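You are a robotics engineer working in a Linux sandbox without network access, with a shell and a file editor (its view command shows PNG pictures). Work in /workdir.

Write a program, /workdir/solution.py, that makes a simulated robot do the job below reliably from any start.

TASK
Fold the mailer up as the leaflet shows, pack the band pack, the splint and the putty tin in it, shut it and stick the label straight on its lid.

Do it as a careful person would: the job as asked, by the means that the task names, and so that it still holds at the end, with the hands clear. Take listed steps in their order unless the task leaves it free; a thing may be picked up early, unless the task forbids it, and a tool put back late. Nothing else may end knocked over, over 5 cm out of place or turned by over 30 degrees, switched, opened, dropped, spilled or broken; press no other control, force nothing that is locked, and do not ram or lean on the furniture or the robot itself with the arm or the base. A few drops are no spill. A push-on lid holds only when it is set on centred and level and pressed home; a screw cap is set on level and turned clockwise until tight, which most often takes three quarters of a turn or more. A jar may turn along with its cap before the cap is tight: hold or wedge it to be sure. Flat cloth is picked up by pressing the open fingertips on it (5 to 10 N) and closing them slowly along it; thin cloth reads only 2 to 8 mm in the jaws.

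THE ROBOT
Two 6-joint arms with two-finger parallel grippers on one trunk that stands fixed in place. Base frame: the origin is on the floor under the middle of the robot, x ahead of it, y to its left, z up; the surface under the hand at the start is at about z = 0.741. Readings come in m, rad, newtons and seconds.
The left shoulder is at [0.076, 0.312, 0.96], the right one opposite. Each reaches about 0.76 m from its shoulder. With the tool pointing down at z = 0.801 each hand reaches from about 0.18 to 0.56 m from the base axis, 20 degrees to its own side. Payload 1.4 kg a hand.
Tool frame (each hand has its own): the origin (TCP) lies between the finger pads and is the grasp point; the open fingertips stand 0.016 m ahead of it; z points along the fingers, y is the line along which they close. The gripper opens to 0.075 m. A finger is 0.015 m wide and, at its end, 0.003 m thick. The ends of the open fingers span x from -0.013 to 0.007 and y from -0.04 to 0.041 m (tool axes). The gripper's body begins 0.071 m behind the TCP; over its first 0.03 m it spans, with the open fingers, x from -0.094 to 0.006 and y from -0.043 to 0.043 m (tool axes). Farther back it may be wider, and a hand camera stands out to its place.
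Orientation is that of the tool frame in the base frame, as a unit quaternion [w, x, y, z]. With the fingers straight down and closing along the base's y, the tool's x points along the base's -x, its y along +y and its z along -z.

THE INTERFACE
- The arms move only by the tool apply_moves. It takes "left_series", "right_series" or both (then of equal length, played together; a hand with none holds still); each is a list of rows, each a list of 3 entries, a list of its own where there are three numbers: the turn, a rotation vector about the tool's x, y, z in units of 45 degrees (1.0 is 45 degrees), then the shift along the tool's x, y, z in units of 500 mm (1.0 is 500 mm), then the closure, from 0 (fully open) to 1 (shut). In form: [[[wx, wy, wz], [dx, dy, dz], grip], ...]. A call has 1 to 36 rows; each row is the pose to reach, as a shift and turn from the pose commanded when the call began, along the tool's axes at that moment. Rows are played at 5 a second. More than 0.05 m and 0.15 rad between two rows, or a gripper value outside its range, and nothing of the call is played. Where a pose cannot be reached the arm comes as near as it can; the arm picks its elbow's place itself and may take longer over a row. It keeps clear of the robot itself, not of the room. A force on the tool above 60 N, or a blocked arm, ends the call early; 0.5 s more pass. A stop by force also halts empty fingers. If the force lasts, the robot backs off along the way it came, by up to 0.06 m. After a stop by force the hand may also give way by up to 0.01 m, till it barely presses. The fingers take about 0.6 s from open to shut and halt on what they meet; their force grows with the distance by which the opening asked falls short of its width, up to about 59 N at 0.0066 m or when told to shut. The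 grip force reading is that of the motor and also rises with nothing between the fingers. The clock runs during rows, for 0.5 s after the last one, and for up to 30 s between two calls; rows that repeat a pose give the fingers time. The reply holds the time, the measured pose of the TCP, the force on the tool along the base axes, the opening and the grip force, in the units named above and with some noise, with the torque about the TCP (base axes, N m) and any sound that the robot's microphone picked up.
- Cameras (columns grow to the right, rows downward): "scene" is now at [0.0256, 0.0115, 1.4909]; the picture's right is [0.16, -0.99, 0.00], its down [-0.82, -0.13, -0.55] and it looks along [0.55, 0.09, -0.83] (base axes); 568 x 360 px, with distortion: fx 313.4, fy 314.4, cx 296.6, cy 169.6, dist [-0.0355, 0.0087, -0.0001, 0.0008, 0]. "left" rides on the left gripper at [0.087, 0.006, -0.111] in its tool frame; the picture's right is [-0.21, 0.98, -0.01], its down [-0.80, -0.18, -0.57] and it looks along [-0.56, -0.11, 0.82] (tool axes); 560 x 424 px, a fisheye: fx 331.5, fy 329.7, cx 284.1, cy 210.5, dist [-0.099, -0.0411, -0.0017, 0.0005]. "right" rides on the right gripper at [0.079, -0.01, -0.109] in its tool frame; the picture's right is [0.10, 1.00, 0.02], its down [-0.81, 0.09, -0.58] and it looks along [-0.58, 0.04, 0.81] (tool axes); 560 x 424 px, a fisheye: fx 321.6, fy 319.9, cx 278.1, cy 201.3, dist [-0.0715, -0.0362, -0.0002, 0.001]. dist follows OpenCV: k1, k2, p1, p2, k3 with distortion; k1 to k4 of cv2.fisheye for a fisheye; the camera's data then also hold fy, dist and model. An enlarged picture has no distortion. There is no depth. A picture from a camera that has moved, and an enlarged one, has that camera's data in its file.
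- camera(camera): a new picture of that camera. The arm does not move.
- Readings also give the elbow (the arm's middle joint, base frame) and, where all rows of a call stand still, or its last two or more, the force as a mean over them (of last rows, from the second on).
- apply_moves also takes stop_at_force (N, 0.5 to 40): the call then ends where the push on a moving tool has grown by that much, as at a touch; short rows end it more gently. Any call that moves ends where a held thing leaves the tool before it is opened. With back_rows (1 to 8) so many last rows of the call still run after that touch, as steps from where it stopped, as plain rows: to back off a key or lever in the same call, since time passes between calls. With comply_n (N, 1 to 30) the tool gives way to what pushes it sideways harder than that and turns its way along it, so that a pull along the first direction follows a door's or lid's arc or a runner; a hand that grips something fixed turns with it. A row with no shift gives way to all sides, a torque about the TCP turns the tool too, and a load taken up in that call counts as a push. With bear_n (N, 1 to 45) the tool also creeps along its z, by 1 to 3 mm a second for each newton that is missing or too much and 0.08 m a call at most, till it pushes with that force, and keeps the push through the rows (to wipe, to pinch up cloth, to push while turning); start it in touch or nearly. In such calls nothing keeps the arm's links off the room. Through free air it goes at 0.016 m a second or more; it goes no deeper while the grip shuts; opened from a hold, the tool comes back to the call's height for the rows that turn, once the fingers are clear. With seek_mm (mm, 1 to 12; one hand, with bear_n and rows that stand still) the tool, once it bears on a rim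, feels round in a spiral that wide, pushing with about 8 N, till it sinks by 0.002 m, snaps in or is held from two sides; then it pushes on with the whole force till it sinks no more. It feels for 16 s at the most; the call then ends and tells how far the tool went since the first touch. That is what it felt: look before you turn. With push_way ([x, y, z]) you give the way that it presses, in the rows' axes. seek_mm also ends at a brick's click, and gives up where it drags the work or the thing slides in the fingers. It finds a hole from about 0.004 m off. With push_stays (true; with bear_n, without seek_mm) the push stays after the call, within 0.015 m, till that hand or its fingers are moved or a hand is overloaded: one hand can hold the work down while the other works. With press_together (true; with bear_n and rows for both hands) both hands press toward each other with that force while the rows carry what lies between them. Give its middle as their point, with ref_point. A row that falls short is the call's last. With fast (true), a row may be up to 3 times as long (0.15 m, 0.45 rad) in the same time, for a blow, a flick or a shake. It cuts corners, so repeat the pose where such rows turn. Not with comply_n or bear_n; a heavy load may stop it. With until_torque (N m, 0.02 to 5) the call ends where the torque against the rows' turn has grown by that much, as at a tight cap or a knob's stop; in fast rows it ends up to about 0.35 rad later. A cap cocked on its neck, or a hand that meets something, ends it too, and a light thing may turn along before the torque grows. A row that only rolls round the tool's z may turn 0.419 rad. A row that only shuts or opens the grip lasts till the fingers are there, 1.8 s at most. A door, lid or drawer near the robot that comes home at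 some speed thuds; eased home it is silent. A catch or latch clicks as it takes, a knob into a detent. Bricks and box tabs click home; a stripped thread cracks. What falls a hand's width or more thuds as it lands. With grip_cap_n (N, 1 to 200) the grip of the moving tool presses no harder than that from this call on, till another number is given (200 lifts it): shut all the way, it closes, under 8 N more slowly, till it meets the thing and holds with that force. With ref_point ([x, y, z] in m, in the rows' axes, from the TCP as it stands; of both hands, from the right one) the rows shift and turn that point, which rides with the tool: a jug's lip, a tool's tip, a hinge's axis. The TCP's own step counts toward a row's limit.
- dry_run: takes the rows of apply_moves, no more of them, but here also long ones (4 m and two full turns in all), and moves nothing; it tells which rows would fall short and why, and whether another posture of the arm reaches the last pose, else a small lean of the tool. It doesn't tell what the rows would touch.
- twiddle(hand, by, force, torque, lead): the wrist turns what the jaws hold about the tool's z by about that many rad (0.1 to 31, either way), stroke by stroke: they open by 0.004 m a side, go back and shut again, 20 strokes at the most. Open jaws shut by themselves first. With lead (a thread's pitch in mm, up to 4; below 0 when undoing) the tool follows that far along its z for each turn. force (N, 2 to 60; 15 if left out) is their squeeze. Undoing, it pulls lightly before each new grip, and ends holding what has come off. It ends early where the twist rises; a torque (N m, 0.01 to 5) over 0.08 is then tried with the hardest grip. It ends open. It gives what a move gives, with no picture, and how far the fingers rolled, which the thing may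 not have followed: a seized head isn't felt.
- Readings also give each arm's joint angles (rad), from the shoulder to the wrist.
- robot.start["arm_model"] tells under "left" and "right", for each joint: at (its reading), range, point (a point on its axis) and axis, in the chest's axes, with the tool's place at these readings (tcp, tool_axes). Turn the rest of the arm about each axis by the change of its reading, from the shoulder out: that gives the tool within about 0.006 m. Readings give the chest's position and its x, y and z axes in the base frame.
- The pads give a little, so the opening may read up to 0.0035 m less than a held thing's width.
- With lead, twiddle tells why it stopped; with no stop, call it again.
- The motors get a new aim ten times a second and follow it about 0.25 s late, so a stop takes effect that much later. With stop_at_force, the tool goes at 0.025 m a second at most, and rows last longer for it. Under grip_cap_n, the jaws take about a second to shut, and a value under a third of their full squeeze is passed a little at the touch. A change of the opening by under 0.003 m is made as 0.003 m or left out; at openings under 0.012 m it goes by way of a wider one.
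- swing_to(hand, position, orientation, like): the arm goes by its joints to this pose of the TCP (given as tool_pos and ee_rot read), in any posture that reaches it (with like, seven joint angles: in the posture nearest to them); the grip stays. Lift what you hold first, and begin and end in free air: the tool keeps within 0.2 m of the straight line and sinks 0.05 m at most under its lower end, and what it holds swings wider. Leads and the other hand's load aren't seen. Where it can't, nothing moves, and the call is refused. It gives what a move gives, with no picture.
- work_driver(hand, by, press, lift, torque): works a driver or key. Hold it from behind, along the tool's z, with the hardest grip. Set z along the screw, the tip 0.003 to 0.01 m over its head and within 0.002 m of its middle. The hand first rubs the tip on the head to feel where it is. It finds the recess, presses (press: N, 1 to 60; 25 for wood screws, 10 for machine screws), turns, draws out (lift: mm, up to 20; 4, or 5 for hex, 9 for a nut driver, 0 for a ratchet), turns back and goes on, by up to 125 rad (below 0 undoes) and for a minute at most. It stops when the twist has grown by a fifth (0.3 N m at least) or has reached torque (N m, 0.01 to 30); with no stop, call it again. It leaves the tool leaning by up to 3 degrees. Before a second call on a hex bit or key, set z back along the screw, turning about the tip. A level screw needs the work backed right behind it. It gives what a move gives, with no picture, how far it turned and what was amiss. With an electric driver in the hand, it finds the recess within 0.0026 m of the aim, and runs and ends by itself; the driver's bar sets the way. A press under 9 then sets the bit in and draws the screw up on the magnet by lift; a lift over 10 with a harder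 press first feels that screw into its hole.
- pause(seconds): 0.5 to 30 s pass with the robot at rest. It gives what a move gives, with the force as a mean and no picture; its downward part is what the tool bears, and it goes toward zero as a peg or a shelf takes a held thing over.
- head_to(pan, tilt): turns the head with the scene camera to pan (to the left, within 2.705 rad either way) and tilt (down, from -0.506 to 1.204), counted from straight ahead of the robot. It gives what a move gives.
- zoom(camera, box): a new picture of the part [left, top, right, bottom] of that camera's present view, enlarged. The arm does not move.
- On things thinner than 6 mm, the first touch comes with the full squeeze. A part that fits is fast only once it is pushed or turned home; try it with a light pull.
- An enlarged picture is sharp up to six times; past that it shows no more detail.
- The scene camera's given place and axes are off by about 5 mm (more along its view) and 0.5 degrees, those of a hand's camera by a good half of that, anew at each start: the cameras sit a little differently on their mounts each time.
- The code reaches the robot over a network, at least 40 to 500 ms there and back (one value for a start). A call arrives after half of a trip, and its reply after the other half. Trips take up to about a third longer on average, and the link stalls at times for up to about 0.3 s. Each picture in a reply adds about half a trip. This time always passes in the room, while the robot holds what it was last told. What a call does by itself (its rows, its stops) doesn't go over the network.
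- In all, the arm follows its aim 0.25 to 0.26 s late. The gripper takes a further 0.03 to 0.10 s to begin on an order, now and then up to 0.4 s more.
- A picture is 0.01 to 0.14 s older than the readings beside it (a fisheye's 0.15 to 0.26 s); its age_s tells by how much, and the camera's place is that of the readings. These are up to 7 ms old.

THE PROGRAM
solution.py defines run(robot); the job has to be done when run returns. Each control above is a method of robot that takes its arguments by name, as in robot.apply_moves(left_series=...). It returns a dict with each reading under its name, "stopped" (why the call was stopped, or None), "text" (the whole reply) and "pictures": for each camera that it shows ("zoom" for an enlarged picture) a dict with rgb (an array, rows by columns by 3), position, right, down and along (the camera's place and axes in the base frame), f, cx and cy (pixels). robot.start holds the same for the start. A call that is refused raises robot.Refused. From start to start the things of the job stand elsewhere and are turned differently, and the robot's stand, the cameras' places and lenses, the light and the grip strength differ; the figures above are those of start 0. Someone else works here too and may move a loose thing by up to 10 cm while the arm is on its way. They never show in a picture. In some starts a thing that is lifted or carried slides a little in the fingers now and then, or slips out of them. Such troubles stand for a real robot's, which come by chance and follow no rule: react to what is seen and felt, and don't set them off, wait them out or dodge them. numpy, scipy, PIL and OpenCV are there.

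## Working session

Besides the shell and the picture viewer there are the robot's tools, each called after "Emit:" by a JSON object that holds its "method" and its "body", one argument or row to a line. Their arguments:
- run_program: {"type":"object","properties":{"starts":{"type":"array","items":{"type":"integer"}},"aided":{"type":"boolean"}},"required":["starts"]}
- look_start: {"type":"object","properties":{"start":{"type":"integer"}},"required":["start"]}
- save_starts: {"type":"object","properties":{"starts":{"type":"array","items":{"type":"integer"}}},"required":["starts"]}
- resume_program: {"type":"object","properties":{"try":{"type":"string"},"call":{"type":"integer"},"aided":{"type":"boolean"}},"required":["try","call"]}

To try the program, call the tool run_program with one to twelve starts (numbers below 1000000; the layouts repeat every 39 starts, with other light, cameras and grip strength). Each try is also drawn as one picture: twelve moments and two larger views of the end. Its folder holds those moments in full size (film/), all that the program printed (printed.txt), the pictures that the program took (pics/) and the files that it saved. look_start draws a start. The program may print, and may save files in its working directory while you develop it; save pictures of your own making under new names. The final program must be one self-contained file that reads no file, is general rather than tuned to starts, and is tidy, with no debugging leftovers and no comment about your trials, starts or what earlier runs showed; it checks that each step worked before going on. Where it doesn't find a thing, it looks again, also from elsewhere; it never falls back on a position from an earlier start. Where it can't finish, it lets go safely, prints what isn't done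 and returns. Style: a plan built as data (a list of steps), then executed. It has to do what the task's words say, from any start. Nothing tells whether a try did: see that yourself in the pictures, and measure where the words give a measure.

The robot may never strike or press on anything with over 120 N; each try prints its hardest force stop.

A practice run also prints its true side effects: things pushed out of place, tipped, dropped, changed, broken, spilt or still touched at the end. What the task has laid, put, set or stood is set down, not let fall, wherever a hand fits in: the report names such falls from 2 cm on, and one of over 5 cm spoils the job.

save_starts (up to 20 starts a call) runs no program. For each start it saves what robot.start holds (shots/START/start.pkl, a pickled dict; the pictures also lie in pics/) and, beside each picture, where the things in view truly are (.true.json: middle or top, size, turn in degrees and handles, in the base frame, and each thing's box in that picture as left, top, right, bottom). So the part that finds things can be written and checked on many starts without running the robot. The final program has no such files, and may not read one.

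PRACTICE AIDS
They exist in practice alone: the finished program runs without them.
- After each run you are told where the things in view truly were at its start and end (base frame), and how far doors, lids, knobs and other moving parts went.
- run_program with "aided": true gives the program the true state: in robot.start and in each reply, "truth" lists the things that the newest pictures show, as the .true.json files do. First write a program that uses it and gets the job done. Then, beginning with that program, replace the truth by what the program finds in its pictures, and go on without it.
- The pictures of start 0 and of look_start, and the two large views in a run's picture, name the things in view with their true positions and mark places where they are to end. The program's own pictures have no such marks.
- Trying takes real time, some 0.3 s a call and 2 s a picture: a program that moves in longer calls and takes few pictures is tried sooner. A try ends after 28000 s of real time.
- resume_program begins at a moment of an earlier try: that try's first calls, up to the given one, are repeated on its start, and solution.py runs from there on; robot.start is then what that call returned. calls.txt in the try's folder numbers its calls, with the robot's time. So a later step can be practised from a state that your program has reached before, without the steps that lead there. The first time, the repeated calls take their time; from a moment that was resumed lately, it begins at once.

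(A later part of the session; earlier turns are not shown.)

```bash
cd /workdir && python3 - <<'E'
import sys;sys.path.insert(0,'tools')
from ed import *
sub('shut.py','NIP = [124, 66, 130, 147, 39, 19]','NIP = [124, 66, 124, 151, 39, 17]','(3, 1.2, 0.6)','(2.2, 0.6, 0.3)','stop(73, 126, (0.6, 2.5), 9, 28)','stop(73, 122, (0.4, 2.5), 9, 28)')
E
head -3 exp/m1.py > exp/m5.py; cat >> exp/m5.py <<'E'
def go(b):
    UNTIL.append('shut the lid');b.attempts.clear()
    for s in PLAN:
        if 'wing' in s.what and 'fold' in s.what: s.goal=78
    execute(b,PLAN)
    tell(b,'before');ON=[1]
    @wrapped(Bench,'play')
    def _(old,b,st,**k):
        if not ON: return old(b,st,**k)
        for i in range(len(st.stops)):
            old(b,st[i:i+1],**k);T=TRUE_ANGLES
            log('S %.0f/%.0f'%(st.stops[i].angles['lid'],st.stops[i].angles['tuck']),apply(inverse(b.mailer)@st.poses[i],TIP)*1e3,b.tip('left'),'o%.0f/%.0f'%((1-st.stops[i].closure)*75,b.arms['left'].opening*1e3),b.mailer[:3,:3].T@(np.array(TRUTH['mailer']['centre'])-b.mailer[:3,3])*1e3,T['lid'],T['tuck'])
    shut_lid(b,0);ON.clear();b.step_back();find_mailer(b);tell(b,'after')
    for k in range(3):
        st=b.plan('left',lid_pressing(b.angles));b.play(b.begin(st)[:-2]);b.rig.wait(20 if k==1 else 2);b.play(st[-2:]);b.rig.wait(2);tell(b,'pressed')
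E
sh r.sh 154_start323 539 m5
```

```text
(no output)
```

Emit:
{"method": "resume_program", "body": {
  "try": "154_start323",
  "call": 539,
  "aided": true
}}

```text
start 323: the program ran to its end; ended at 1374 s after 98 calls; force stops 0; side effects: none; picture: runs/160_start323/film.png
truly, at the start (base frame, m): mailer middle [0.41, -0.058, 0.745], turned -108.0 degrees; band pack middle [0.538, 0.242, 0.753], turned -97.0 degrees; mailer inside top [0.414, -0.06, 0.747], turned -108.0 degrees; splint middle [0.329, 0.233, 0.753], turned 97.0 degrees; putty tin middle [0.356, -0.394, 0.753], turned 56.0 degrees; label middle [0.609, -0.357, 0.819], turned -66.0 degrees; mailer right outer wall middle [0.369, -0.187, 0.745], turned to 0.0 degrees (shut 90.0, open 0.0); mailer right wall top middle [0.359, -0.22, 0.745], turned to 0.0 degrees (shut 90.0, open 0.0); mailer right inner wall middle [0.348, -0.253, 0.745], turned to 0.0 degrees (shut 90.0, open 0.0); mailer right front ear middle [0.284, -0.152, 0.745], turned to -0.0 degrees (shut 90.0, open 0.0); mailer front wall middle [0.322, -0.03, 0.745], turned to 0.0 degrees (shut 90.0, open 0.0); mailer right back ear middle [0.459, -0.208, 0.745], turned to 0.0 degrees (shut 90.0, open 0.0); mailer left front ear middle [0.362, 0.091, 0.745], turned to -0.0 degrees (shut 90.0, open 0.0); mailer back wall middle [0.499, -0.087, 0.745], turned to -0.0 degrees (shut 90.0, open 0.0); mailer left outer wall middle [0.451, 0.07, 0.745], turned to 0.0 degrees (shut 90.0, open 0.0); mailer right lid wing middle [0.552, -0.225, 0.745], turned to 0.0 degrees (shut 90.0, open 0.0)
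truly, at the end (base frame, m): mailer middle [0.421, 0.043, 0.745], turned -90.0 degrees; band pack middle [0.429, -0.015, 0.756], turned 3.0 degrees; mailer inside top [0.425, 0.043, 0.747], turned -90.0 degrees; splint middle [0.423, 0.099, 0.756], turned 180.0 degrees; putty tin middle [0.425, 0.045, 0.756], turned 56.0 degrees; label middle [0.609, -0.357, 0.819], turned -66.0 degrees; mailer lid middle [0.421, 0.043, 0.806], turned to 91.1 degrees (shut 90.0, open 0.0); mailer left wall top middle [0.42, 0.143, 0.809], turned to 79.9 degrees (shut 90.0, open 0.0); mailer front wall middle [0.359, 0.042, 0.776], turned to 89.3 degrees (shut 90.0, open 0.0); mailer tuck flap middle [0.362, 0.042, 0.775], turned to 88.5 degrees (shut 90.0, open 0.0); mailer left lid wing middle [0.42, 0.135, 0.782], turned to 89.1 degrees (shut 90.0, open 0.0); mailer left front ear middle [0.386, 0.142, 0.776], turned to 89.5 degrees (shut 90.0, open 0.0); mailer left inner wall middle [0.42, 0.139, 0.778], turned to 99.4 degrees (shut 90.0, open 0.0); mailer left outer wall middle [0.42, 0.146, 0.777], turned to 89.6 degrees (shut 90.0, open 0.0); mailer right wall top middle [0.422, -0.058, 0.809], turned to 80.6 degrees (shut 90.0, open 0.0); mailer back wall middle [0.482, 0.043, 0.777], turned to 91.1 degrees (shut 90.0, open 0.0)
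truly, parts that move: mailer right outer wall turns from 90 (shut) to 0 (open) degrees: 0 at the start, 0 to 89.6 on the way, 89.6 at the end; mailer right wall top turns from 90 (shut) to 0 (open) degrees: 0 at the start, 0 to 80.6 on the way, 80.6 at the end; mailer right inner wall turns from 90 (shut) to 0 (open) degrees: 0 at the start, 0 to 98.6 on the way, 98.6 at the end; mailer right front ear turns from 90 (shut) to 0 (open) degrees: -0 at the start, -0 to 89.5 on the way, 89.5 at the end; mailer front wall turns from 90 (shut) to 0 (open) degrees: 0 at the start, 0 to 89.5 on the way, 89.3 at the end; mailer right back ear turns from 90 (shut) to 0 (open) degrees: 0 at the start, 0 to 0 on the way, 0 at the end; mailer left front ear turns from 90 (shut) to 0 (open) degrees: -0 at the start, -0 to 89.6 on the way, 89.5 at the end; mailer back wall turns from 90 (shut) to 0 (open) degrees: -0 at the start, -0 to 91.2 on the way, 91.1 at the end
```

```bash
cd /workdir; grep -E "^S |before|after|CRASH|Error|pressed|>>" runs/160_start323/log.txt | cut -c1-150
```

```text
 before: tip[-416 -142 237] F[1 -1 -2] lid -0.7? tuck 65.0? B 89.9? F 89.3? Lw 83.4 Rw 83.9? []
S -0/65 [-20 58 202] [-19 58 200] o55/56 [-5 4 -3] 1.6 65.1
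S 13/82 [-20 24 181] [-18 29 183] o53/53 [-5 3 -3] 11.5 82.5
S 18/99 [-20 15 165] [-18 20 169] o49/50 [-5 3 -3] 16.8 101.6
S 20/116 [-20 13 152] [-18 16 154] o40/40 [-5 15 -3] 21.2 108.2
S 20/116 [-20 13 152] [-17 14 153] o40/40 [-5 15 -3] 22.0 108.6
S 26/124 [-20 7 143] [-18 6 146] o37/36 [-5 12 -3] 27.0 114.7
S 37/124 [-20 -7 130] [-19 -10 131] o37/36 [-5 12 -3] 39.5 113.1
S 49/124 [-20 -19 115] [-20 -24 112] o37/36 [-5 12 -3] 52.9 111.2
S 60/124 [-20 -28 98] [-20 -32 93] o37/36 [-6 12 -3] 64.3 110.2
S 72/124 [-20 -32 79] [-20 -33 80] o37/35 [-5 17 -3] 72.5 107.9
S 73/122 [-20 -45 82] [-19 -46 80] o47/47 [-5 11 -3] 73.5 100.9
S 76/122 [-20 -55 84] [-20 -55 80] o60/59 [-6 9 -3] 76.9 99.5
S 83/122 [-20 -57 73] [-20 -58 67] o60/59 [-7 8 -3] 85.9 93.4
S 90/122 [-20 -58 62] [-20 -60 58] o60/59 [-7 7 -3] 91.0 88.6
S 90/122 [-20 -58 62] [-20 -61 57] o60/59 [-7 7 -3] 91.1 88.5
S 90/122 [-20 -58 62] [-20 -57 61] o60/59 [-7 7 -3] 91.1 88.5
S 60/122 [-20 -49 176] [-20 -49 177] o68/68 [-7 7 -3] 91.1 88.5
 after: tip[-410 -147 235] F[1 -0 -0] lid 91.1? tuck 88.5? B 91.1? F 89.2? Lw 89.1 Rw 89.1? []
 pressed: tip[-25 -43 162] F[0 -0 -1] lid 91.1 tuck 88.5 B 91.1 F 89.2 Lw 89.1 Rw 89.1? []
 pressed: tip[-24 -43 163] F[-0 -0 -0] lid 91.1 tuck 88.5 B 91.1 F 89.3 Lw 89.1 Rw 89.1? []
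 pressed: tip[-24 -44 161] F[-1 0 -1] lid 91.1 tuck 88.5 B 91.1 F 89.3 Lw 89.1 Rw 89.1? []
```

```bash
cd /workdir && python3 - <<'E'
import sys;sys.path.insert(0,'tools')
from ed import *
sub('shut.py','''    bench.play(bench.begin(stroke)[:4])
    bench.settle(stroke[:5], 3)''','''    clamp_front(bench, stroke[:6])
    bench.play(bench.begin(stroke)[:4])
    bench.settle(stroke[:5], 3)''','''    bench.play(stroke[5:10])
''','''    bench.play(stroke[5:6])
    bench.angles.update(stroke.stops[5].angles)
    bench.travel("right", PARKED["right"])
    bench.play(stroke[6:10])
''','NIP = [124, 66, 124,','NIP = [122, 66, 124,')
sub('label.py','((62, -48, 29), 32, 0, 14))]','((62, -48, 29), 32, 0, 14), ((98, -72, 32), 32, 0, 14))]',
'''    bench.play(laying[1:-2])
    bench.rig.wait(2)
    bench.play(laying[-2:-1])
    bench.play(laying[-1:])
''','''    bench.play(laying[1:-3])
    bench.rig.wait(2)
    bench.play(laying[-3:-2])
    bench.play(laying[-2:])
''','press=6, height=66','press=9, height=66')
E
sed -i 's/^    for k in range(3):/    VERB[0]=1;stick_label(b,0);return\n    for k in range(3):/' exp/m5.py
sh r.sh 154_start323 539 m5; sh p.sh <<E
import glob
for d in sorted(glob.glob('/workdir/runs/15[04]_*')):
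    r=d.split('/')[-1]
    if 'shut the lid (' not in open(d+'/log.txt').read(): continue
    b=rsnap(r,'shut the lid');b.angles['tuck']=65
    try:
        plan_labelling(b);st=b.plan('left',lid_lowering('left',b.angles));b.clamp=lambda h,T,p:print(r,pstr(b.mailer),round(st.cost,1),apply(inverse(b.mailer)@T,TIP)*1e3,(inverse(b.mailer)@T)[:3,2]*100);clamp_front(b,st[:6])
    except Trouble as e: print(r,pstr(b.mailer),e)
E
```

```text
150_start276 [419 42 751] -92 the right hand has no room at stop 0 of its stroke @clamp_front>holding_pose>plan_stroke
150_start279 [414 50 731] -94 the right hand has no room at stop 0 of its stroke @clamp_front>holding_pose>plan_stroke
150_start280 [424 54 741] -94 the right hand has no room at stop 0 of its stroke @clamp_front>holding_pose>plan_stroke
150_start291 [401 85 750] -92 the right hand has no room at stop 15 of its stroke @plan_labelling>plan>plan_stroke
150_start296 [415 41 757] -89 the right hand has no room at stop 0 of its stroke @clamp_front>holding_pose>plan_stroke
150_start298 [397 45 745] -92 the right hand has no room at stop 0 of its stroke @clamp_front>holding_pose>plan_stroke
150_start304 [433 39 747] -91 the right hand has no room at stop 0 of its stroke @clamp_front>holding_pose>plan_stroke
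150_start308 [411 46 750] -92 the right hand has no room at stop 0 of its stroke @clamp_front>holding_pose>plan_stroke
150_start309 [404 80 748] -93 the right hand has no room at stop 0 of its stroke @clamp_front>holding_pose>plan_stroke
150_start311 [430 71 759] -93 the right hand has no room at stop 0 of its stroke @clamp_front>holding_pose>plan_stroke
154_start316 [404 -3 751] -91 the right hand has no room at stop 0 of its stroke @clamp_front>holding_pose>plan_stroke
154_start320 [412 33 754] -95 the right hand has no room at stop 0 of its stroke @clamp_front>holding_pose>plan_stroke
154_start321 [411 37 743] -91 the right hand has no room at stop 0 of its stroke @clamp_front>holding_pose>plan_stroke
154_start323 [410 37 748] -91 the right hand has no room at stop 0 of its stroke @clamp_front>holding_pose>plan_stroke
154_start324 [407 70 744] -86 the right hand has no room at stop 0 of its stroke @clamp_front>holding_pose>plan_stroke
154_start326 [387 38 743] -90 the right hand has no room at stop 0 of its stroke @clamp_front>holding_pose>plan_stroke
154_start333 [396 8 754] -92 the right hand has no room at stop 0 of its stroke @clamp_front>holding_pose>plan_stroke
```

```bash
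cd /workdir && sh p.sh <<E
b=rsnap('154_start323','shut the lid');b.angles['tuck']=65
st=b.plan('left',lid_lowering('left',b.angles))
for T in st.poses: T=inverse(b.mailer)@T;print(apply(T,TIP)*1e3,'z',T[:3,2]*100,'x',T[:3,0]*100)
b.clamp=lambda h,T,p:print(apply(inverse(b.mailer)@T,TIP)*1e3,(inverse(b.mailer)@T)[:3,2]*100,(inverse(b.mailer)@T)[:3,0]*100)
for k in range(1,7):
    try: clamp_front(b,st[:k])
    except Trouble as e: print(k,e)
E
```

```text
[-20 61 237] z [83 -12 -55] x [-56 -17 -81]
[-20 59 202] z [74 -14 -65] x [-67 -15 -73]
[-20 24 181] z [41 -7 -91] x [-91 -3 -41]
[-20 15 165] z [28 1 -96] x [-96 0 -28]
[-20 13 153] z [14 4 -99] x [-99 1 -14]
[-20 8 143] z [-0 15 -99] x [-100 -0 0]
[-20 -7 131] z [0 34 -94] x [-100 -0 0]
[-20 -19 115] z [0 53 -85] x [-100 -0 0]
[-20 -28 98] z [0 69 -73] x [-100 -0 0]
[-20 -32 79] z [-0 82 -57] x [-100 -0 0]
[-20 -45 82] z [-0 47 -88] x [-100 -0 0]
[-20 -55 84] z [0 16 -99] x [-100 -0 0]
[-20 -57 73] z [0 16 -99] x [-100 -0 0]
[-20 -58 62] z [0 16 -99] x [-100 -0 0]
[-20 -58 62] z [0 16 -99] x [-100 -0 0]
[-20 -58 62] z [0 16 -99] x [-100 -0 0]
[-20 -49 176] z [0 16 -99] x [-100 -0 0]
[40 -62 36] [-77 1 -64] [64 1 -77]
[40 -62 36] [-77 1 -64] [64 1 -77]
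[55 -62 36] [-77 1 -64] [64 1 -77]
4 the right hand has no room at stop 0 of its stroke @clamp_front>holding_pose>plan_stroke
5 the right hand has no room at stop 0 of its stroke @clamp_front>holding_pose>plan_stroke
6 the right hand has no room at stop 0 of its stroke @clamp_front>holding_pose>plan_stroke
```

```bash
cd /workdir && python3 - <<'E'
import sys;sys.path.insert(0,'tools')
from ed import *
sub('shut.py','''    clamp_front(bench, stroke[:6])
''','','''    bench.play(stroke[5:6])
    bench.angles.update(stroke.stops[5].angles)
    bench.travel("right", PARKED["right"])
    bench.play(stroke[6:10])
''','''    bench.play(stroke[5:10])
''','''    gives = np.clip(0.8 * (90 - tuck), 8, 22)  # how far the lid tips under the finger
    rolling = zip(lid + gives * np.array([0, 0.65, 0.9, 1]), np.linspace(tuck, 116, 4), (12, 9, 6, 0))
''','''    tipped = lid + np.clip(0.45 * (90 - tuck), 5, 14)  # under the finger; much more, and the box would slide away
    rolling = zip((lid, tipped, tipped, (tipped + 9) / 2), np.linspace(tuck, 114, 4), (12, 9, 6, 0))
''','np.linspace(min(lid + gives + 6, 62), 72, 5)','np.linspace(min(tipped + 4, 62), 72, 5)','(2.2, 0.6, 0.3)','(2.4, 0.9, 0.5)')
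E
sh r.sh 154_start323 539 m5
```

```text
(no output)
```

Emit:
{"method": "resume_program", "body": {
  "try": "154_start323",
  "call": 539,
  "aided": true
}}

```text
start 323: the program ran to its end; ended at 1452 s after 186 calls; force stops 0; side effects: none; picture: runs/161_start323/film.png
truly, at the start (base frame, m): mailer middle [0.41, -0.058, 0.745], turned -108.0 degrees; band pack middle [0.538, 0.242, 0.753], turned -97.0 degrees; mailer inside top [0.414, -0.06, 0.747], turned -108.0 degrees; splint middle [0.329, 0.233, 0.753], turned 97.0 degrees; putty tin middle [0.356, -0.394, 0.753], turned 56.0 degrees; label middle [0.609, -0.357, 0.819], turned -66.0 degrees; mailer right outer wall middle [0.369, -0.187, 0.745], turned to 0.0 degrees (shut 90.0, open 0.0); mailer right wall top middle [0.359, -0.22, 0.745], turned to 0.0 degrees (shut 90.0, open 0.0); mailer right inner wall middle [0.348, -0.253, 0.745], turned to 0.0 degrees (shut 90.0, open 0.0); mailer right front ear middle [0.284, -0.152, 0.745], turned to -0.0 degrees (shut 90.0, open 0.0); mailer front wall middle [0.322, -0.03, 0.745], turned to 0.0 degrees (shut 90.0, open 0.0); mailer right back ear middle [0.459, -0.208, 0.745], turned to 0.0 degrees (shut 90.0, open 0.0); mailer left front ear middle [0.362, 0.091, 0.745], turned to -0.0 degrees (shut 90.0, open 0.0); mailer back wall middle [0.499, -0.087, 0.745], turned to -0.0 degrees (shut 90.0, open 0.0); mailer left outer wall middle [0.451, 0.07, 0.745], turned to 0.0 degrees (shut 90.0, open 0.0); mailer right lid wing middle [0.552, -0.225, 0.745], turned to 0.0 degrees (shut 90.0, open 0.0)
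truly, at the end (base frame, m): mailer middle [0.415, 0.041, 0.745], turned -90.0 degrees; band pack middle [0.423, -0.018, 0.756], turned 2.0 degrees; mailer inside top [0.419, 0.041, 0.747], turned -90.0 degrees; splint middle [0.418, 0.097, 0.756], turned 180.0 degrees; putty tin middle [0.419, 0.043, 0.756], turned 55.0 degrees; label middle [0.422, 0.015, 0.808], turned -97.0 degrees; mailer left wall top middle [0.415, 0.141, 0.809], turned to 79.9 degrees (shut 90.0, open 0.0); mailer left outer wall middle [0.415, 0.145, 0.777], turned to 89.6 degrees (shut 90.0, open 0.0); mailer left inner wall middle [0.415, 0.138, 0.778], turned to 99.4 degrees (shut 90.0, open 0.0); mailer left lid wing middle [0.415, 0.134, 0.782], turned to 89.1 degrees (shut 90.0, open 0.0); label feeder middle [0.544, -0.214, 0.781], turned -92.0 degrees; mailer right wall top middle [0.416, -0.059, 0.809], turned to 80.6 degrees (shut 90.0, open 0.0)
truly, parts that move: mailer right outer wall turns from 90 (shut) to 0 (open) degrees: 0 at the start, 0 to 89.6 on the way, 89.6 at the end; mailer right wall top turns from 90 (shut) to 0 (open) degrees: 0 at the start, 0 to 80.6 on the way, 80.6 at the end; mailer right inner wall turns from 90 (shut) to 0 (open) degrees: 0 at the start, 0 to 98.6 on the way, 98.6 at the end; mailer right front ear turns from 90 (shut) to 0 (open) degrees: -0 at the start, -0 to 89.5 on the way, 89.5 at the end; mailer front wall turns from 90 (shut) to 0 (open) degrees: 0 at the start, 0 to 89.4 on the way, 89.2 at the end; mailer right back ear turns from 90 (shut) to 0 (open) degrees: 0 at the start, 0 to 0 on the way, 0 at the end; mailer left front ear turns from 90 (shut) to 0 (open) degrees: -0 at the start, -0 to 89.6 on the way, 89.5 at the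 end; mailer back wall turns from 90 (shut) to 0 (open) degrees: -0 at the start, -0 to 91.2 on the way, 91.2 at the end
```

```bash
cd /workdir; grep -E "^S |before|after|CRASH|Error|pressed|>>|STUCK" runs/161_start323/log.txt | cut -c1-150;  grep -A9 hanging runs/161_start323/log.txt | cut -c1-130; sh r.sh 150_start279 460 m5
```

```text
 before: tip[-415 -144 237] F[0 0 -1] lid -0.6? tuck 62.9? B 90.0? F 89.2? Lw 83.4 Rw 85.3? []
S 0/63 [-20 58 203] [-20 57 204] o55/56 [-6 4 -3] -0.1 63.0
S 12/80 [-20 25 183] [-18 29 187] o53/53 [-5 -3 -3] 9.8 78.2
S 12/97 [-20 24 171] [-18 25 175] o50/50 [-5 -2 -3] 11.9 97.2
S 11/114 [-20 26 161] [-19 23 166] o40/41 [-5 -1 -3] 13.4 111.8
S 11/114 [-20 26 161] [-20 24 162] o40/41 [-5 -1 -3] 14.2 117.7
S 11/114 [-20 26 161] [-21 27 156] o40/41 [-5 0 -3] 6.2 122.6
S 11/114 [-20 26 161] [-19 26 157] o40/41 [-5 0 -3] 6.3 122.5
S 16/124 [-20 20 151] [-19 19 152] o37/37 [-5 -2 -3] 10.0 127.9
S 30/124 [-20 1 139] [-19 1 142] o37/37 [-6 -3 -3] 21.8 129.1
S 44/124 [-20 -15 122] [-20 -17 124] o37/37 [-5 -3 -3] 37.0 129.1
S 58/124 [-20 -26 102] [-20 -27 104] o37/37 [-5 1 -3] 52.6 128.4
S 72/124 [-20 -32 79] [-19 -34 77] o37/37 [-5 4 -3] 70.9 125.4
   >> [1298s] stopped in row 1 (left hand): the held thing left the tool; the commanded pose is now the measured one  
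S 72/124 [-20 -32 79] [-21 -34 76] o37/37 [-5 4 -3] 71.8 124.2
S 73/122 [-20 -45 82] [-20 -44 82] o47/48 [-5 3 -3] 70.4 102.6
S 76/122 [-20 -55 84] [-20 -53 83] o60/60 [-5 3 -3] 73.2 101.6
S 83/122 [-20 -57 73] [-20 -55 70] o60/60 [-5 3 -3] 82.7 96.1
S 90/122 [-20 -58 62] [-20 -57 58] o60/60 [-5 3 -3] 91.0 88.6
S 90/122 [-20 -58 62] [-19 -58 57] o60/60 [-5 3 -3] 91.0 88.6
S 90/122 [-20 -58 62] [-21 -58 62] o60/60 [-6 3 -3] 91.0 88.6
S 60/122 [-20 -49 176] [-22 -48 176] o68/69 [-6 3 -3] 91.0 88.6
 after: tip[-413 -141 236] F[0 -1 -1] lid 91.0? tuck 88.6? B 91.2? F 89.2? Lw 89.1 Rw 88.9? []
   hanging [436 20 870] -96.0 45
   [1371s] 1/4 lag[-1 1 1]: r tip[55 -13 121] z[0 8 -5] F[-0 1 1] o0  Lw=89 tuck=89
   [1373s] 2/4 lag[-1 -1 2]: r tip[56 -24 105] z[0 8 -5] F[-4 1 -0] o0  Lw=89
   [1374s] 3/4 lag[-0 0 1]: r tip[55 -30 91] z[0 8 -5] F[0 0 2] o0  Lw=89
   [1375s] 4/4 lag[-2 -1 -0]: r tip[57 -32 76] z[0 8 -5] F[-1 0 1] o0  Lw=89
   [1379s] 1/1 lag[-1 -0 1]: r tip[56 -29 81] z[0 8 -5] F[-0 0 -1] o14  Lw=89
   [1381s] 1/2 lag[-1 0 0]: r tip[76 -49 94] z[0 8 -5] F[-2 1 -1] o14  Lw=89
   [1383s] 2/2 lag[-0 1 1]: r tip[113 -72 96] z[0 7 -6] F[-4 -1 -2] o14  Lw=89 tuck=89
   [1387s] 1/44 lag[2 0 -1]: r tip[48 28 70] z[-3 2 -8] F[-2 4 3] o0  Lw=89
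   [1388s] 2/44 lag[-0 0 1]: r tip[50 28 68] z[-3 2 -8] F[-3 2 7] o0  Lw=89
```

Emit:
{"method": "resume_program", "body": {
  "try": "150_start279",
  "call": 460,
  "aided": true
}}

```text
start 279: the program ran to its end; ended at 1440 s after 175 calls; force stops 0; side effects: none; picture: runs/162_start279/film.png
truly, at the start (base frame, m): mailer middle [0.417, 0.023, 0.732], turned -132.0 degrees; band pack middle [0.52, 0.394, 0.74], turned -135.0 degrees; mailer inside top [0.42, 0.02, 0.734], turned -132.0 degrees; splint middle [0.449, -0.295, 0.74], turned 82.0 degrees; putty tin middle [0.624, 0.264, 0.74], turned -108.0 degrees; label middle [0.619, -0.255, 0.806], turned -116.0 degrees; mailer right wall top middle [0.304, -0.104, 0.732], turned to 0.0 degrees (shut 90.0, open 0.0); mailer right inner wall middle [0.281, -0.129, 0.732], turned to 0.0 degrees (shut 90.0, open 0.0); mailer right outer wall middle [0.327, -0.078, 0.732], turned to 0.0 degrees (shut 90.0, open 0.0); mailer right back ear middle [0.401, -0.133, 0.732], turned to 0.0 degrees (shut 90.0, open 0.0); mailer right front ear middle [0.264, -0.011, 0.732], turned to -0.0 degrees (shut 90.0, open 0.0); mailer right lid wing middle [0.479, -0.187, 0.732], turned to 0.0 degrees (shut 90.0, open 0.0); mailer back wall middle [0.487, -0.039, 0.732], turned to -0.0 degrees (shut 90.0, open 0.0); mailer front wall middle [0.348, 0.085, 0.732], turned to 0.0 degrees (shut 90.0, open 0.0); mailer lid middle [0.555, -0.1, 0.732], turned to -0.0 degrees (shut 90.0, open 0.0); mailer tuck flap middle [0.62, -0.159, 0.732], turned to -0.0 degrees (shut 90.0, open 0.0)
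truly, at the end (base frame, m): mailer middle [0.422, 0.049, 0.732], turned -96.0 degrees; band pack middle [0.428, -0.011, 0.743], turned 177.0 degrees; mailer inside top [0.426, 0.048, 0.734], turned -96.0 degrees; splint middle [0.428, 0.109, 0.743], turned -7.0 degrees; putty tin middle [0.433, 0.051, 0.743], turned -112.0 degrees; label middle [0.42, 0.035, 0.795], turned -95.0 degrees; mailer left wall top middle [0.432, 0.148, 0.796], turned to 80.5 degrees (shut 90.0, open 0.0); mailer left front ear middle [0.398, 0.152, 0.763], turned to 89.5 degrees (shut 90.0, open 0.0); mailer left outer wall middle [0.433, 0.152, 0.764], turned to 89.6 degrees (shut 90.0, open 0.0); mailer left inner wall middle [0.432, 0.145, 0.765], turned to 98.8 degrees (shut 90.0, open 0.0); mailer left lid wing middle [0.432, 0.141, 0.769], turned to 89.1 degrees (shut 90.0, open 0.0)
truly, parts that move: mailer right wall top turns from 90 (shut) to 0 (open) degrees: 0 at the start, 0 to 80.7 on the way, 80.7 at the end; mailer right inner wall turns from 90 (shut) to 0 (open) degrees: 0 at the start, 0 to 109.9 on the way, 98.5 at the end; mailer right outer wall turns from 90 (shut) to 0 (open) degrees: 0 at the start, 0 to 92.4 on the way, 89.6 at the end; mailer right back ear turns from 90 (shut) to 0 (open) degrees: 0 at the start, -31.1 to 144.1 on the way, 89.6 at the end; mailer right front ear turns from 90 (shut) to 0 (open) degrees: -0 at the start, -20.7 to 146.2 on the way, 89.5 at the end; mailer right lid wing turns from 90 (shut) to 0 (open) degrees: 0 at the start, -1.4 to 146.2 on the way, 89.1 at the end; mailer back wall turns from 90 (shut) to 0 (open) degrees: -0 at the start, -0.4 to 148.6 on the way, 91.1 at the end; mailer front wall turns from 90 (shut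) to 0 (open) degrees: 0 at the start, 0 to 145.4 on the way, 89.3 at the end
```

```bash
cd /workdir; grep -E "^S |before|after|CRASH|Error|pressed|>>|STUCK" runs/162_start279/log.txt | cut -c1-150;  grep -A9 hanging runs/162_start279/log.txt | cut -c1-130
```

```text
 before: tip[-392 -195 253] F[1 -1 -1] lid -0.7? tuck 67.6? B 89.9? F 89.5? Lw 85.6 Rw 85.8? []
S -0/68 [-20 57 200] [-20 54 200] o55/56 [-4 -1 1] -0.2 69.6
S 10/83 [-20 30 183] [-19 34 185] o53/53 [-4 -1 1] 8.7 80.9
S 10/99 [-20 29 171] [-19 32 174] o49/50 [-4 -1 1] 9.2 97.0
S 9/114 [-20 28 162] [-19 28 160] o40/40 [-5 -1 1] 12.2 118.1
S 9/114 [-20 28 162] [-19 27 161] o40/40 [-5 -1 1] 12.5 118.0
S 9/114 [-20 28 162] [-18 28 163] o40/40 [-5 -1 1] 12.0 116.6
S 14/124 [-20 23 154] [-19 20 160] o37/37 [-5 -1 1] 15.1 116.9
S 28/124 [-20 2 141] [-19 -8 142] o37/37 [-4 -1 1] 32.0 115.6
S 43/124 [-20 -15 124] [-18 -22 122] o37/35 [-3 2 1] 47.1 117.5
S 57/124 [-20 -28 103] [-18 -34 99] o37/35 [-4 1 1] 61.3 117.2
S 72/124 [-20 -34 79] [-18 -35 79] o37/35 [-5 7 1] 72.3 115.7
S 73/122 [-20 -44 84] [-20 -44 83] o47/48 [-6 7 1] 73.5 101.2
S 76/122 [-20 -54 87] [-22 -53 84] o60/60 [-7 5 1] 76.6 99.9
S 83/122 [-20 -57 76] [-24 -58 70] o60/60 [-9 2 1] 85.2 94.1
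S 90/122 [-20 -58 65] [-26 -60 60] o60/60 [-11 0 1] 91.0 88.6
S 90/122 [-20 -58 65] [-28 -61 58] o60/60 [-11 0 1] 91.0 88.6
S 90/122 [-20 -58 65] [-19 -57 66] o60/60 [-10 0 1] 91.1 88.5
S 60/122 [-20 -48 178] [-20 -47 178] o68/66 [-10 0 1] 91.1 88.5
 after: tip[-388 -193 253] F[1 -0 -0] lid 91.1? tuck 88.5? B 91.1? F 89.2? Lw 89.1 Rw 88.9? []
  STUCK [14 -1 64] yaw 1.0 tilt 2 lid 91.2
   hanging [436 33 859] -95.0 43
   [1358s] 1/4 lag[-1 -0 0]: r tip[55 -12 122] z[-1 8 -5] F[-2 0 0] o0  tuck=88
   [1360s] 2/4 lag[-1 0 0]: r tip[56 -24 107] z[-1 8 -5] F[-1 -1 -0] o0  tuck=88
   [1361s] 3/4 lag[-1 1 1]: r tip[56 -31 91] z[-1 8 -5] F[-0 1 2] o0  
   [1362s] 4/4 lag[1 -1 -2]: r tip[54 -32 78] z[-1 7 -6] F[0 1 0] o0  
   [1367s] 1/1 lag[1 1 1]: r tip[54 -30 81] z[-1 8 -5] F[1 -1 0] o14  
   [1369s] 1/2 lag[-0 1 1]: r tip[76 -49 93] z[-1 8 -5] F[-1 0 -1] o14  
   [1371s] 2/2 lag[-0 0 1]: r tip[113 -71 96] z[-1 7 -6] F[-2 1 -1] o14  tuck=88
   [1375s] 1/44 lag[-1 0 1]: r tip[51 28 68] z[-3 2 -8] F[1 -0 1] o0  
   [1376s] 2/44 lag[-0 2 1]: r tip[50 26 67] z[-3 2 -8] F[-2 3 7] o0  
```

```bash
cd /workdir && grep -A18 "  LABEL " runs/161_start323/log.txt | cut -c1-130 | sed 's/ Lw=89//; s/ tuck=89//'; tail -4 runs/161_start323/log.txt | cut -c1-200; grep -l "MOVED label feeder" runs/1[4-6]*/log.txt | xargs grep "MOVED label feeder" | cut -c1-120; python3 tools/eye.py 161_start323,162_start279 400 .55; cp tmp/m.png tmp/m1.png; python3 tools/pic.py 161_start323:700,724 154_start323:660 cols=3 scale=.72; python3 -c "
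import cv2,numpy as np
a,b=cv2.imread('tmp/m1.png'),cv2.imread('tmp/m.png');w=min(a.shape[1],b.shape[1]);cv2.imwrite('tmp/m.png',np.vstack([a[:,:w],b[:,:w]]))"
```

```text
  LABEL [600 -363 823] -67 err[-9 -6] -0.8 dz4.4
   [1333s] 1/1 lag[-1 -1 1]: r tip[453 172 74] z[-3 8 -2] F[-0 -0 -2] o30 
   [1339s] 1/5 lag[1 -0 -5]: r tip[450 173 86] z[-3 8 -3] F[-0 -5 -0] o0 
   [1340s] 2/5 lag[2 -1 -4]: r tip[450 173 87] z[-3 8 -3] F[0 -2 -4] o0 
   [1341s] 3/5 lag[2 -0 -2]: r tip[450 173 87] z[-3 8 -3] F[1 4 -6] o0 
   [1342s] 4/5 lag[-0 17 45]: r tip[451 158 90] z[-2 8 -4] F[0 1 -9] o0 
   [1343s] 5/5 lag[3 33 80]: r tip[447 143 95] z[-2 7 -5] F[0 4 -15] o0 
   [1366s] 1/1 lag[-1 1 0]: r tip[55 -13 150] z[0 8 -5] F[3 -1 -0] o0 
   hanging [436 20 870] -96.0 45
   [1371s] 1/4 lag[-1 1 1]: r tip[55 -13 121] z[0 8 -5] F[-0 1 1] o0 
   [1373s] 2/4 lag[-1 -1 2]: r tip[56 -24 105] z[0 8 -5] F[-4 1 -0] o0 
   [1374s] 3/4 lag[-0 0 1]: r tip[55 -30 91] z[0 8 -5] F[0 0 2] o0 
   [1375s] 4/4 lag[-2 -1 -0]: r tip[57 -32 76] z[0 8 -5] F[-1 0 1] o0 
   [1379s] 1/1 lag[-1 -0 1]: r tip[56 -29 81] z[0 8 -5] F[-0 0 -1] o14 
   [1381s] 1/2 lag[-1 0 0]: r tip[76 -49 94] z[0 8 -5] F[-2 1 -1] o14 
   [1383s] 2/2 lag[-0 1 1]: r tip[113 -72 96] z[0 7 -6] F[-4 -1 -2] o14 
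   [1387s] 1/44 lag[2 0 -1]: r tip[48 28 70] z[-3 2 -8] F[-2 4 3] o0 
   [1388s] 2/44 lag[-0 0 1]: r tip[50 28 68] z[-3 2 -8] F[-3 2 7] o0 
   [1389s] 3/44 lag[-0 0 1]: r tip[50 28 67] z[-3 2 -8] F[-1 1 8] o0 
   [1433s] 43/44 lag[-1 2 3]: r tip[-15 -28 66] z[-3 2 -8] F[0 -0 9] o0  Lw=89 tuck=88
   [1434s] 44/44 lag[-0 2 1]: r tip[-16 -28 83] z[-3 2 -8] F[0 -0 -1] o0  Lw=89 tuck=89
  SEEN [1451s] [412 36 748] -90 err[-3 -5] 0.1 c[62 62 61 61 63 63] 2s | lid=90 Lw=83(!89)
Trouble the mailer is not to be seen @is_labelled>find_mailer>search
```

View /workdir/tmp/m.png

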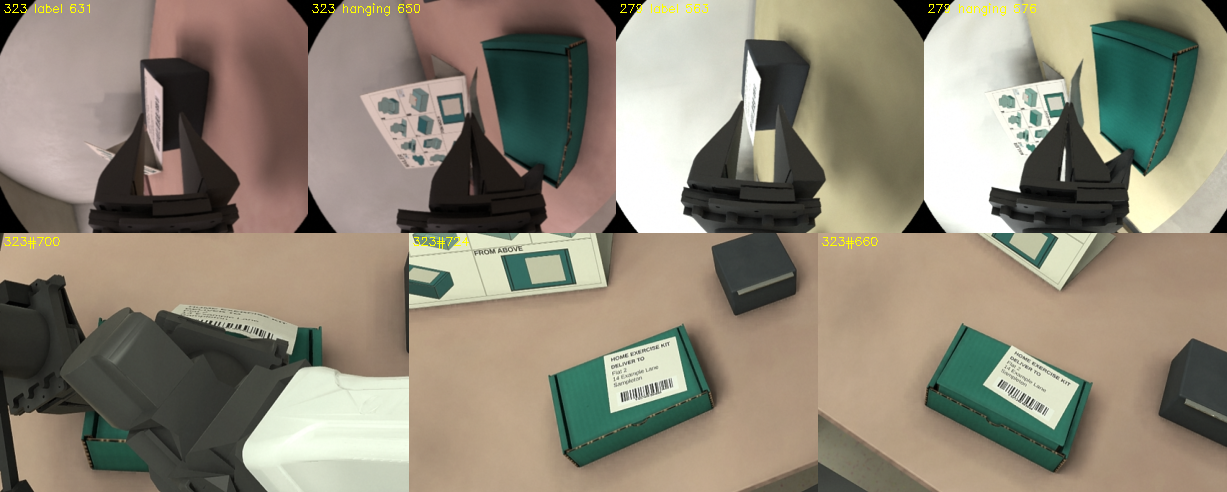

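```bash
cd /workdir && grep -A7 "  LABEL " runs/162_start279/log.txt | cut -c1-130 | sed 's/ Lw=89//; s/ tuck=8.//'; for d in runs/15[04]_*; do grep -B1 -m1 LABELLED $d/log.txt | head -1 | grep -o " c\[[0-9 ]*\]"; done | tr -d '\n'; echo; sed -n 70,256p src/sight.py
```

```text
  LABEL [616 -259 806] -117 err[-3 -4] -0.8 dz0.2
   [1327s] 1/1 lag[1 -0 0]: r tip[309 178 75] z[3 8 -2] F[-1 -1 2] o30 
   [1331s] 1/5 lag[0 -1 -5]: r tip[309 180 86] z[2 8 -3] F[0 1 -3] o0 
   [1332s] 2/5 lag[1 -1 -6]: r tip[309 181 89] z[2 8 -3] F[-2 -4 -2] o0 
   [1333s] 3/5 lag[3 -8 -26]: r tip[307 187 111] z[2 8 -3] F[-2 0 -1] o0 
   [1334s] 4/5 lag[0 0 0]: r tip[311 182 135] z[2 8 -3] F[-1 3 -2] o0 
   [1336s] 5/5 lag[1 -1 1]: r tip[309 183 174] z[2 8 -3] F[-1 3 -3] o0 
   [1354s] 1/1 lag[-0 0 0]: r tip[55 -12 150] z[-1 8 -5] F[-1 -0 -2] o0 
 c[93] c[96] c[95] c[94] c[95] c[95] c[95] c[93] c[96] c[96] c[95] c[96] c[94]


def panel_at(points):
    """The number of the panel at each place of the flat blank, or -1."""
    x, y = np.moveaxis(np.clip(points[..., :2] / MM + (250.5, 320.5), 0, (499, 639)).astype(int), -1, 0)
    return PLAN_OF_BLANK[x, y]


def _rims():
    """Points round all panels: their panel, place, outward direction, and whether the card is cut there."""
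    parts = [along_outline(panel[3], 0.005) for panel in PANELS.values()]
    owners = np.repeat(np.arange(len(parts)), [len(points) for points, _ in parts])
    points, outward = np.vstack([points for points, _ in parts]), np.cross(np.vstack([ways for _, ways in parts]), EZ)
    parents = np.array([list(PANELS).index(panel[0] or "floor") for panel in PANELS.values()])
    beyond = panel_at(points + 2 * MM * outward)
    return owners, points, outward, (beyond < 0) | ((parents[beyond] != owners) & (parents[owners] != beyond))


RIM_OWNERS, RIM, RIM_OUTWARD, RIM_CUT = _rims()
BLANK_OUTLINE = np.array([RIM, RIM + MM * RIM_OUTWARD])[
    :, np.all([panel_at(RIM + d * MM * RIM_OUTWARD) < 0 for d in (2, 5, 10)], 0)] + EZ * CARD / 2

# The mailer's state as a vector: x, y, yaw, then these creases, with their ranges. "rolled" stands for two creases.
BENDS = {"back": (0, 112), "lid": (-12, 96), "front": (0, 115), "tuck": (-8, 95),
         **{f"{hand} {name}": span for hand in HANDS for name, span in (
             ("outer", (0, 92)), ("rolled", (0, 182)), ("front ear", (-45, 120)), ("back ear", (-30, 120)), ("wing", (-8, 112)))}}
LOWERED = 36  # the angle from which the lid hides its flaps
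EDGE_ON = 38  # the angle at which the tuck of the standing lid hardly shows
BEND_INDEX = {name: 3 + k for k, name in enumerate(BENDS)}


def rolled(angles, hand):
    return angles[f"{hand} top"] + angles[f"{hand} inner"]


class MailerFit:
    """Finds the place and the creases with which the mailer looks as in a view."""

    def __init__(self, view, height, locked=None):
        self.view, self.height, self.contrast, self.locked = view, height, greenness(view.rgb), locked or {}
        self.expected = None  # the likeliest state
        teal = tealness(view.rgb)
        parts = blobs(closed(teal > 0.5, 7), 1200)
        if not parts:
            raise Trouble("the mailer is not in sight")
        self.card = binary_fill_holes(parts[0])
        self.gain = cv2.resize(np.maximum(teal, 0.5 * self.card) - 0.4, None, fx=0.5, fy=0.5, interpolation=cv2.INTER_AREA)
        dx, dy = (cv2.Sobel(cv2.GaussianBlur(self.contrast, (0, 0), 0.7), -1, *order) for order in ((1, 0), (0, 1)))
        edges, heading = cv2.Canny(dx.astype(np.int16), dy.astype(np.int16), 18, 30, L2gradient=True) > 0, np.arctan2(-dy, -dx)
        self.from_edges = np.array([cv2.distanceTransform(
            (~(edges & (np.abs(wrap(heading - k * math.pi / 8)) < 0.5))).astype(np.uint8), cv2.DIST_L2, 3) for k in range(16)])

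    @staticmethod
    def state(mailer, angles):
        angles = {**angles, **{f"{hand} rolled": rolled(angles, hand) for hand in HANDS}}
        return np.array([*mailer[:2, 3], yaw_of(mailer), *(angles[name] for name in BENDS)])

    def unpack(self, x):
        angles = {name: float(x[k]) for name, k in BEND_INDEX.items()}
        for hand in HANDS:
            roll = angles.pop(f"{hand} rolled")
            angles[f"{hand} top"] = float(np.interp(roll, (0, 65, 110, 180), (0, 5, 36, 80)))
            angles[f"{hand} inner"] = roll - angles[f"{hand} top"]
        return level(x[0], x[1], self.height, x[2]), {**angles, **self.locked}

    def places(self, x):
        mailer, angles = self.unpack(x)
        return mailer @ np.array(list(folded(angles).values())[1:])

    def rims(self, places):
        """The rims of the faces that are turned to the camera, and points a little outside them."""
        eyes = apply(inverse(places), self.view.pose[:3, 3])[RIM_OWNERS]
        points = RIM + np.outer(np.sign(eyes[:, 2]), EZ) * CARD / 2
        T = places[RIM_OWNERS]
        return np.einsum("nij,knj->kni", T[:, :3, :3], [points, points + MM * RIM_OUTWARD]) + T[:, :3, 3]

    def silhouette(self, places):
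        mask = np.zeros(self.gain.shape, np.uint8)
        for T, panel in zip(places, PANELS.values()):
            cv2.fillPoly(mask, [np.round(4 * self.view.project(apply(T, panel[3])) - 2).astype(np.int32)], 1, shift=3)
        return mask

    def showing(self, places, mask):
        """For each point of the rims: its pixel, the way across the rim there, and how clearly it ought to show."""
        back, rims = inverse(places), self.rims(places)
        eyes, points = apply(back, self.view.pose[:3, 3]), apply(back, rims[0])
        rays = unit(eyes[:, None] - points)
        ahead = (CARD / 2 - points[..., 2]) / (rays[..., 2] + 1e-9)
        hides = (panel_at(points + rays * ahead[..., None]) == np.arange(len(places))[:, None]) & (ahead > 4 * MM)
        own = rays[RIM_OWNERS, np.arange(len(RIM))]
        pixels, beyond = self.view.project(rims)
        lengthwise = self.view.project(rims[0] + np.cross(rims[1] - rims[0], places[RIM_OWNERS, :3, 2])) - pixels
        across = unit(lengthwise[:, ::-1] * (1, -1))
        across *= np.sign(np.sum(across * (beyond - pixels), 1))[:, None]
        stands_out = sample(mask, (pixels + 5 * across)[None] / 2)[0] == 0
        cut_shows = RIM_CUT & (np.sum(own * RIM_OUTWARD, 1) > 0.3)
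        clear = ~hides.any(0) & (stands_out | cut_shows) & self.view.inside(pixels) & (np.abs(own[:, 2]) > 0.02)
        length = np.linalg.norm(lengthwise, axis=1)
        return pixels, across, clear * length / length.max()

    def weights(self, x):
        places = self.places(x)
        return self.showing(places, self.silhouette(places))[2]

    def covering(self, x):
        return np.sum(self.gain, where=self.silhouette(self.places(x)) > 0)

    def score(self, x, blur=2.0):
        places = self.places(x)
        mask = self.silhouette(places)
        pixels, across, weights = self.showing(places, mask)
        columns, rows = np.clip(pixels.round().astype(int), 0, self.view.size - 1).T
        away = self.from_edges[np.round(np.arctan2(across[:, 1], across[:, 0]) * 8 / math.pi).astype(int) % 16, rows, columns]
        surprise = np.interp(np.abs(x - self.expected)[3:], (0, 15, 25, 60), (0, 1, 1, 6)).sum()
        return weights @ (np.exp(-(away / blur) ** 2) - 0.4) + 0.2 * np.sum(self.gain, where=mask > 0) - surprise

    def refine(self, x, reaches=(7, 4, 2.5), give=4.0):
        """The nearest good fit, and the panels of it whose rims are not where they should show."""
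        x, agree = fit_outline(self.view, self.contrast, lambda x: self.rims(self.places(x)), x,
                               np.array([0.01, 0.01, 0.06] + [give] * len(BENDS)), reaches, lambda x: 0.3 * self.weights(x))
        x[3:] = np.clip(x[3:], *np.transpose(list(BENDS.values())))
        weights = self.weights(x)
        missing, due = np.bincount(RIM_OWNERS, weights * ~agree), np.bincount(RIM_OWNERS, weights)
        return x, [name for name, a, b in zip(PANELS, missing, due) if a > 1.5 + 0.25 * b]

    def locate(self, x, turns):
        """Shifts and turns the mailer as it is till it covers the card in the picture."""
        def centred(x):
            middles = [self.view.on_plane(np.argwhere(mask).mean(0)[::-1] * scale, self.height) if mask.any() else 0
                       for mask, scale in ((self.card[::2, ::2], 2), (self.silhouette(self.places(x)), 2))]
            return x + np.pad((middles[0] - middles[1])[:2], (0, len(x) - 2))

        ways = np.eye(len(x))[:3]
        x = max([x] + [centred(centred(x + ways[2] * turn * DEG)) for turn in turns], key=self.covering)
        for step in (8, 4, 4, 2, 2):
            for way in ways * np.array([[MM], [MM], [0.4 * DEG]]):
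                x = max((x + k * step * way for k in (0, -1, 1)), key=self.covering)
        return x

    def scan(self, x, names, step):
        """The best state with any angle of a crease, or of a side wall's two: it stays rolled up only when upright."""
        index = [BEND_INDEX[name] for name in names]
        grid = np.stack(np.meshgrid(*(np.arange(*BENDS[name], step) for name in names)), -1).reshape(-1, len(names))
        grid = grid[(grid[:, -1] < 135) | (grid[:, 0] > 78)]
        states = np.tile(x, (len(grid), 1))
        states[:, index] = grid
        return max([x, *states], key=lambda y: self.score(y, 1.5 + step / 4))

    def track(self, mailer, guesses, turns):
        """From where the mailer was and what its creases may be to what they are; and how well that covers the card."""
        self.expected = self.state(mailer, guesses[-1])
        x, doubtful = max((self.refine(self.locate(self.state(mailer, angles), turns)) for angles in guesses),
                          key=lambda fit: self.score(fit[0]))
        doubtful += [name for name in PANELS if np.ptp([angles.get(name, 0) for angles in guesses]) > 3]
        for _ in range(3):
            y, doubtful = x, set(doubtful) - set(self.locked)
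            if {"back", "lid"} & doubtful:
                y = self.scan(y if self.locked.get("left outer") else self.scan(y, ["back"], 1.5), ["lid"], 2)
            for name in BENDS:
                hand = name.split()[0]
                if name.endswith("outer") and set(side_panels(hand)[:3]) & doubtful:
                    y = self.scan(y, [name, f"{hand} rolled"], 7.5)
                elif name in doubtful and name not in ("back", "lid"):
                    y = self.scan(y, [name], 2.5)
            if y is x:
                break
            y, doubtful = self.refine(y)
            if self.score(y) < self.score(x) + 0.5:
                break
            x = y
        if x[BEND_INDEX["tuck"]] > EDGE_ON and "tuck" in self.refine(x)[1]:
            x[BEND_INDEX["tuck"]] = EDGE_ON
        mask = self.silhouette(self.places(x)) > 0
        mask[mask] = self.view.on_plane(2 * np.argwhere(mask)[:, ::-1], self.height)[:, 0] > IN_SIGHT
        card = cv2.resize(self.card.astype(np.uint8), mask.shape[::-1]) > 0
        return *self.unpack(x), np.sum(mask & card) / np.sum(mask | card)


def lid_angle(view, mailer):
    """A lowered lid has much the same outline at any angle. Its fold tells it: from behind, the first edge across the box."""
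    angles, beside_label = np.arange(LOWERED, 93, 0.25), [(x, 244, 0) for x in (*range(-84, -50), *range(64, 84))]
    places = mailer @ np.array([folded({"back": 90, "lid": angle})["lid"] for angle in angles])
    shades = hues(sample(view.rgb, view.project(apply(places, np.array(beside_label) * MM))))
    steps = np.linalg.norm(np.median(shades[8:] - shades[:-8], axis=1), axis=1)
    steps[unit(apply(inverse(places[:-8]), view.pose[:3, 3]))[:, 2] > -0.04] = 0
    first = np.argmax(steps >= min(0.08, steps.max()))
    return float(min(90, angles[first + np.argmax(steps[first:first + 10]) + 4]))
```

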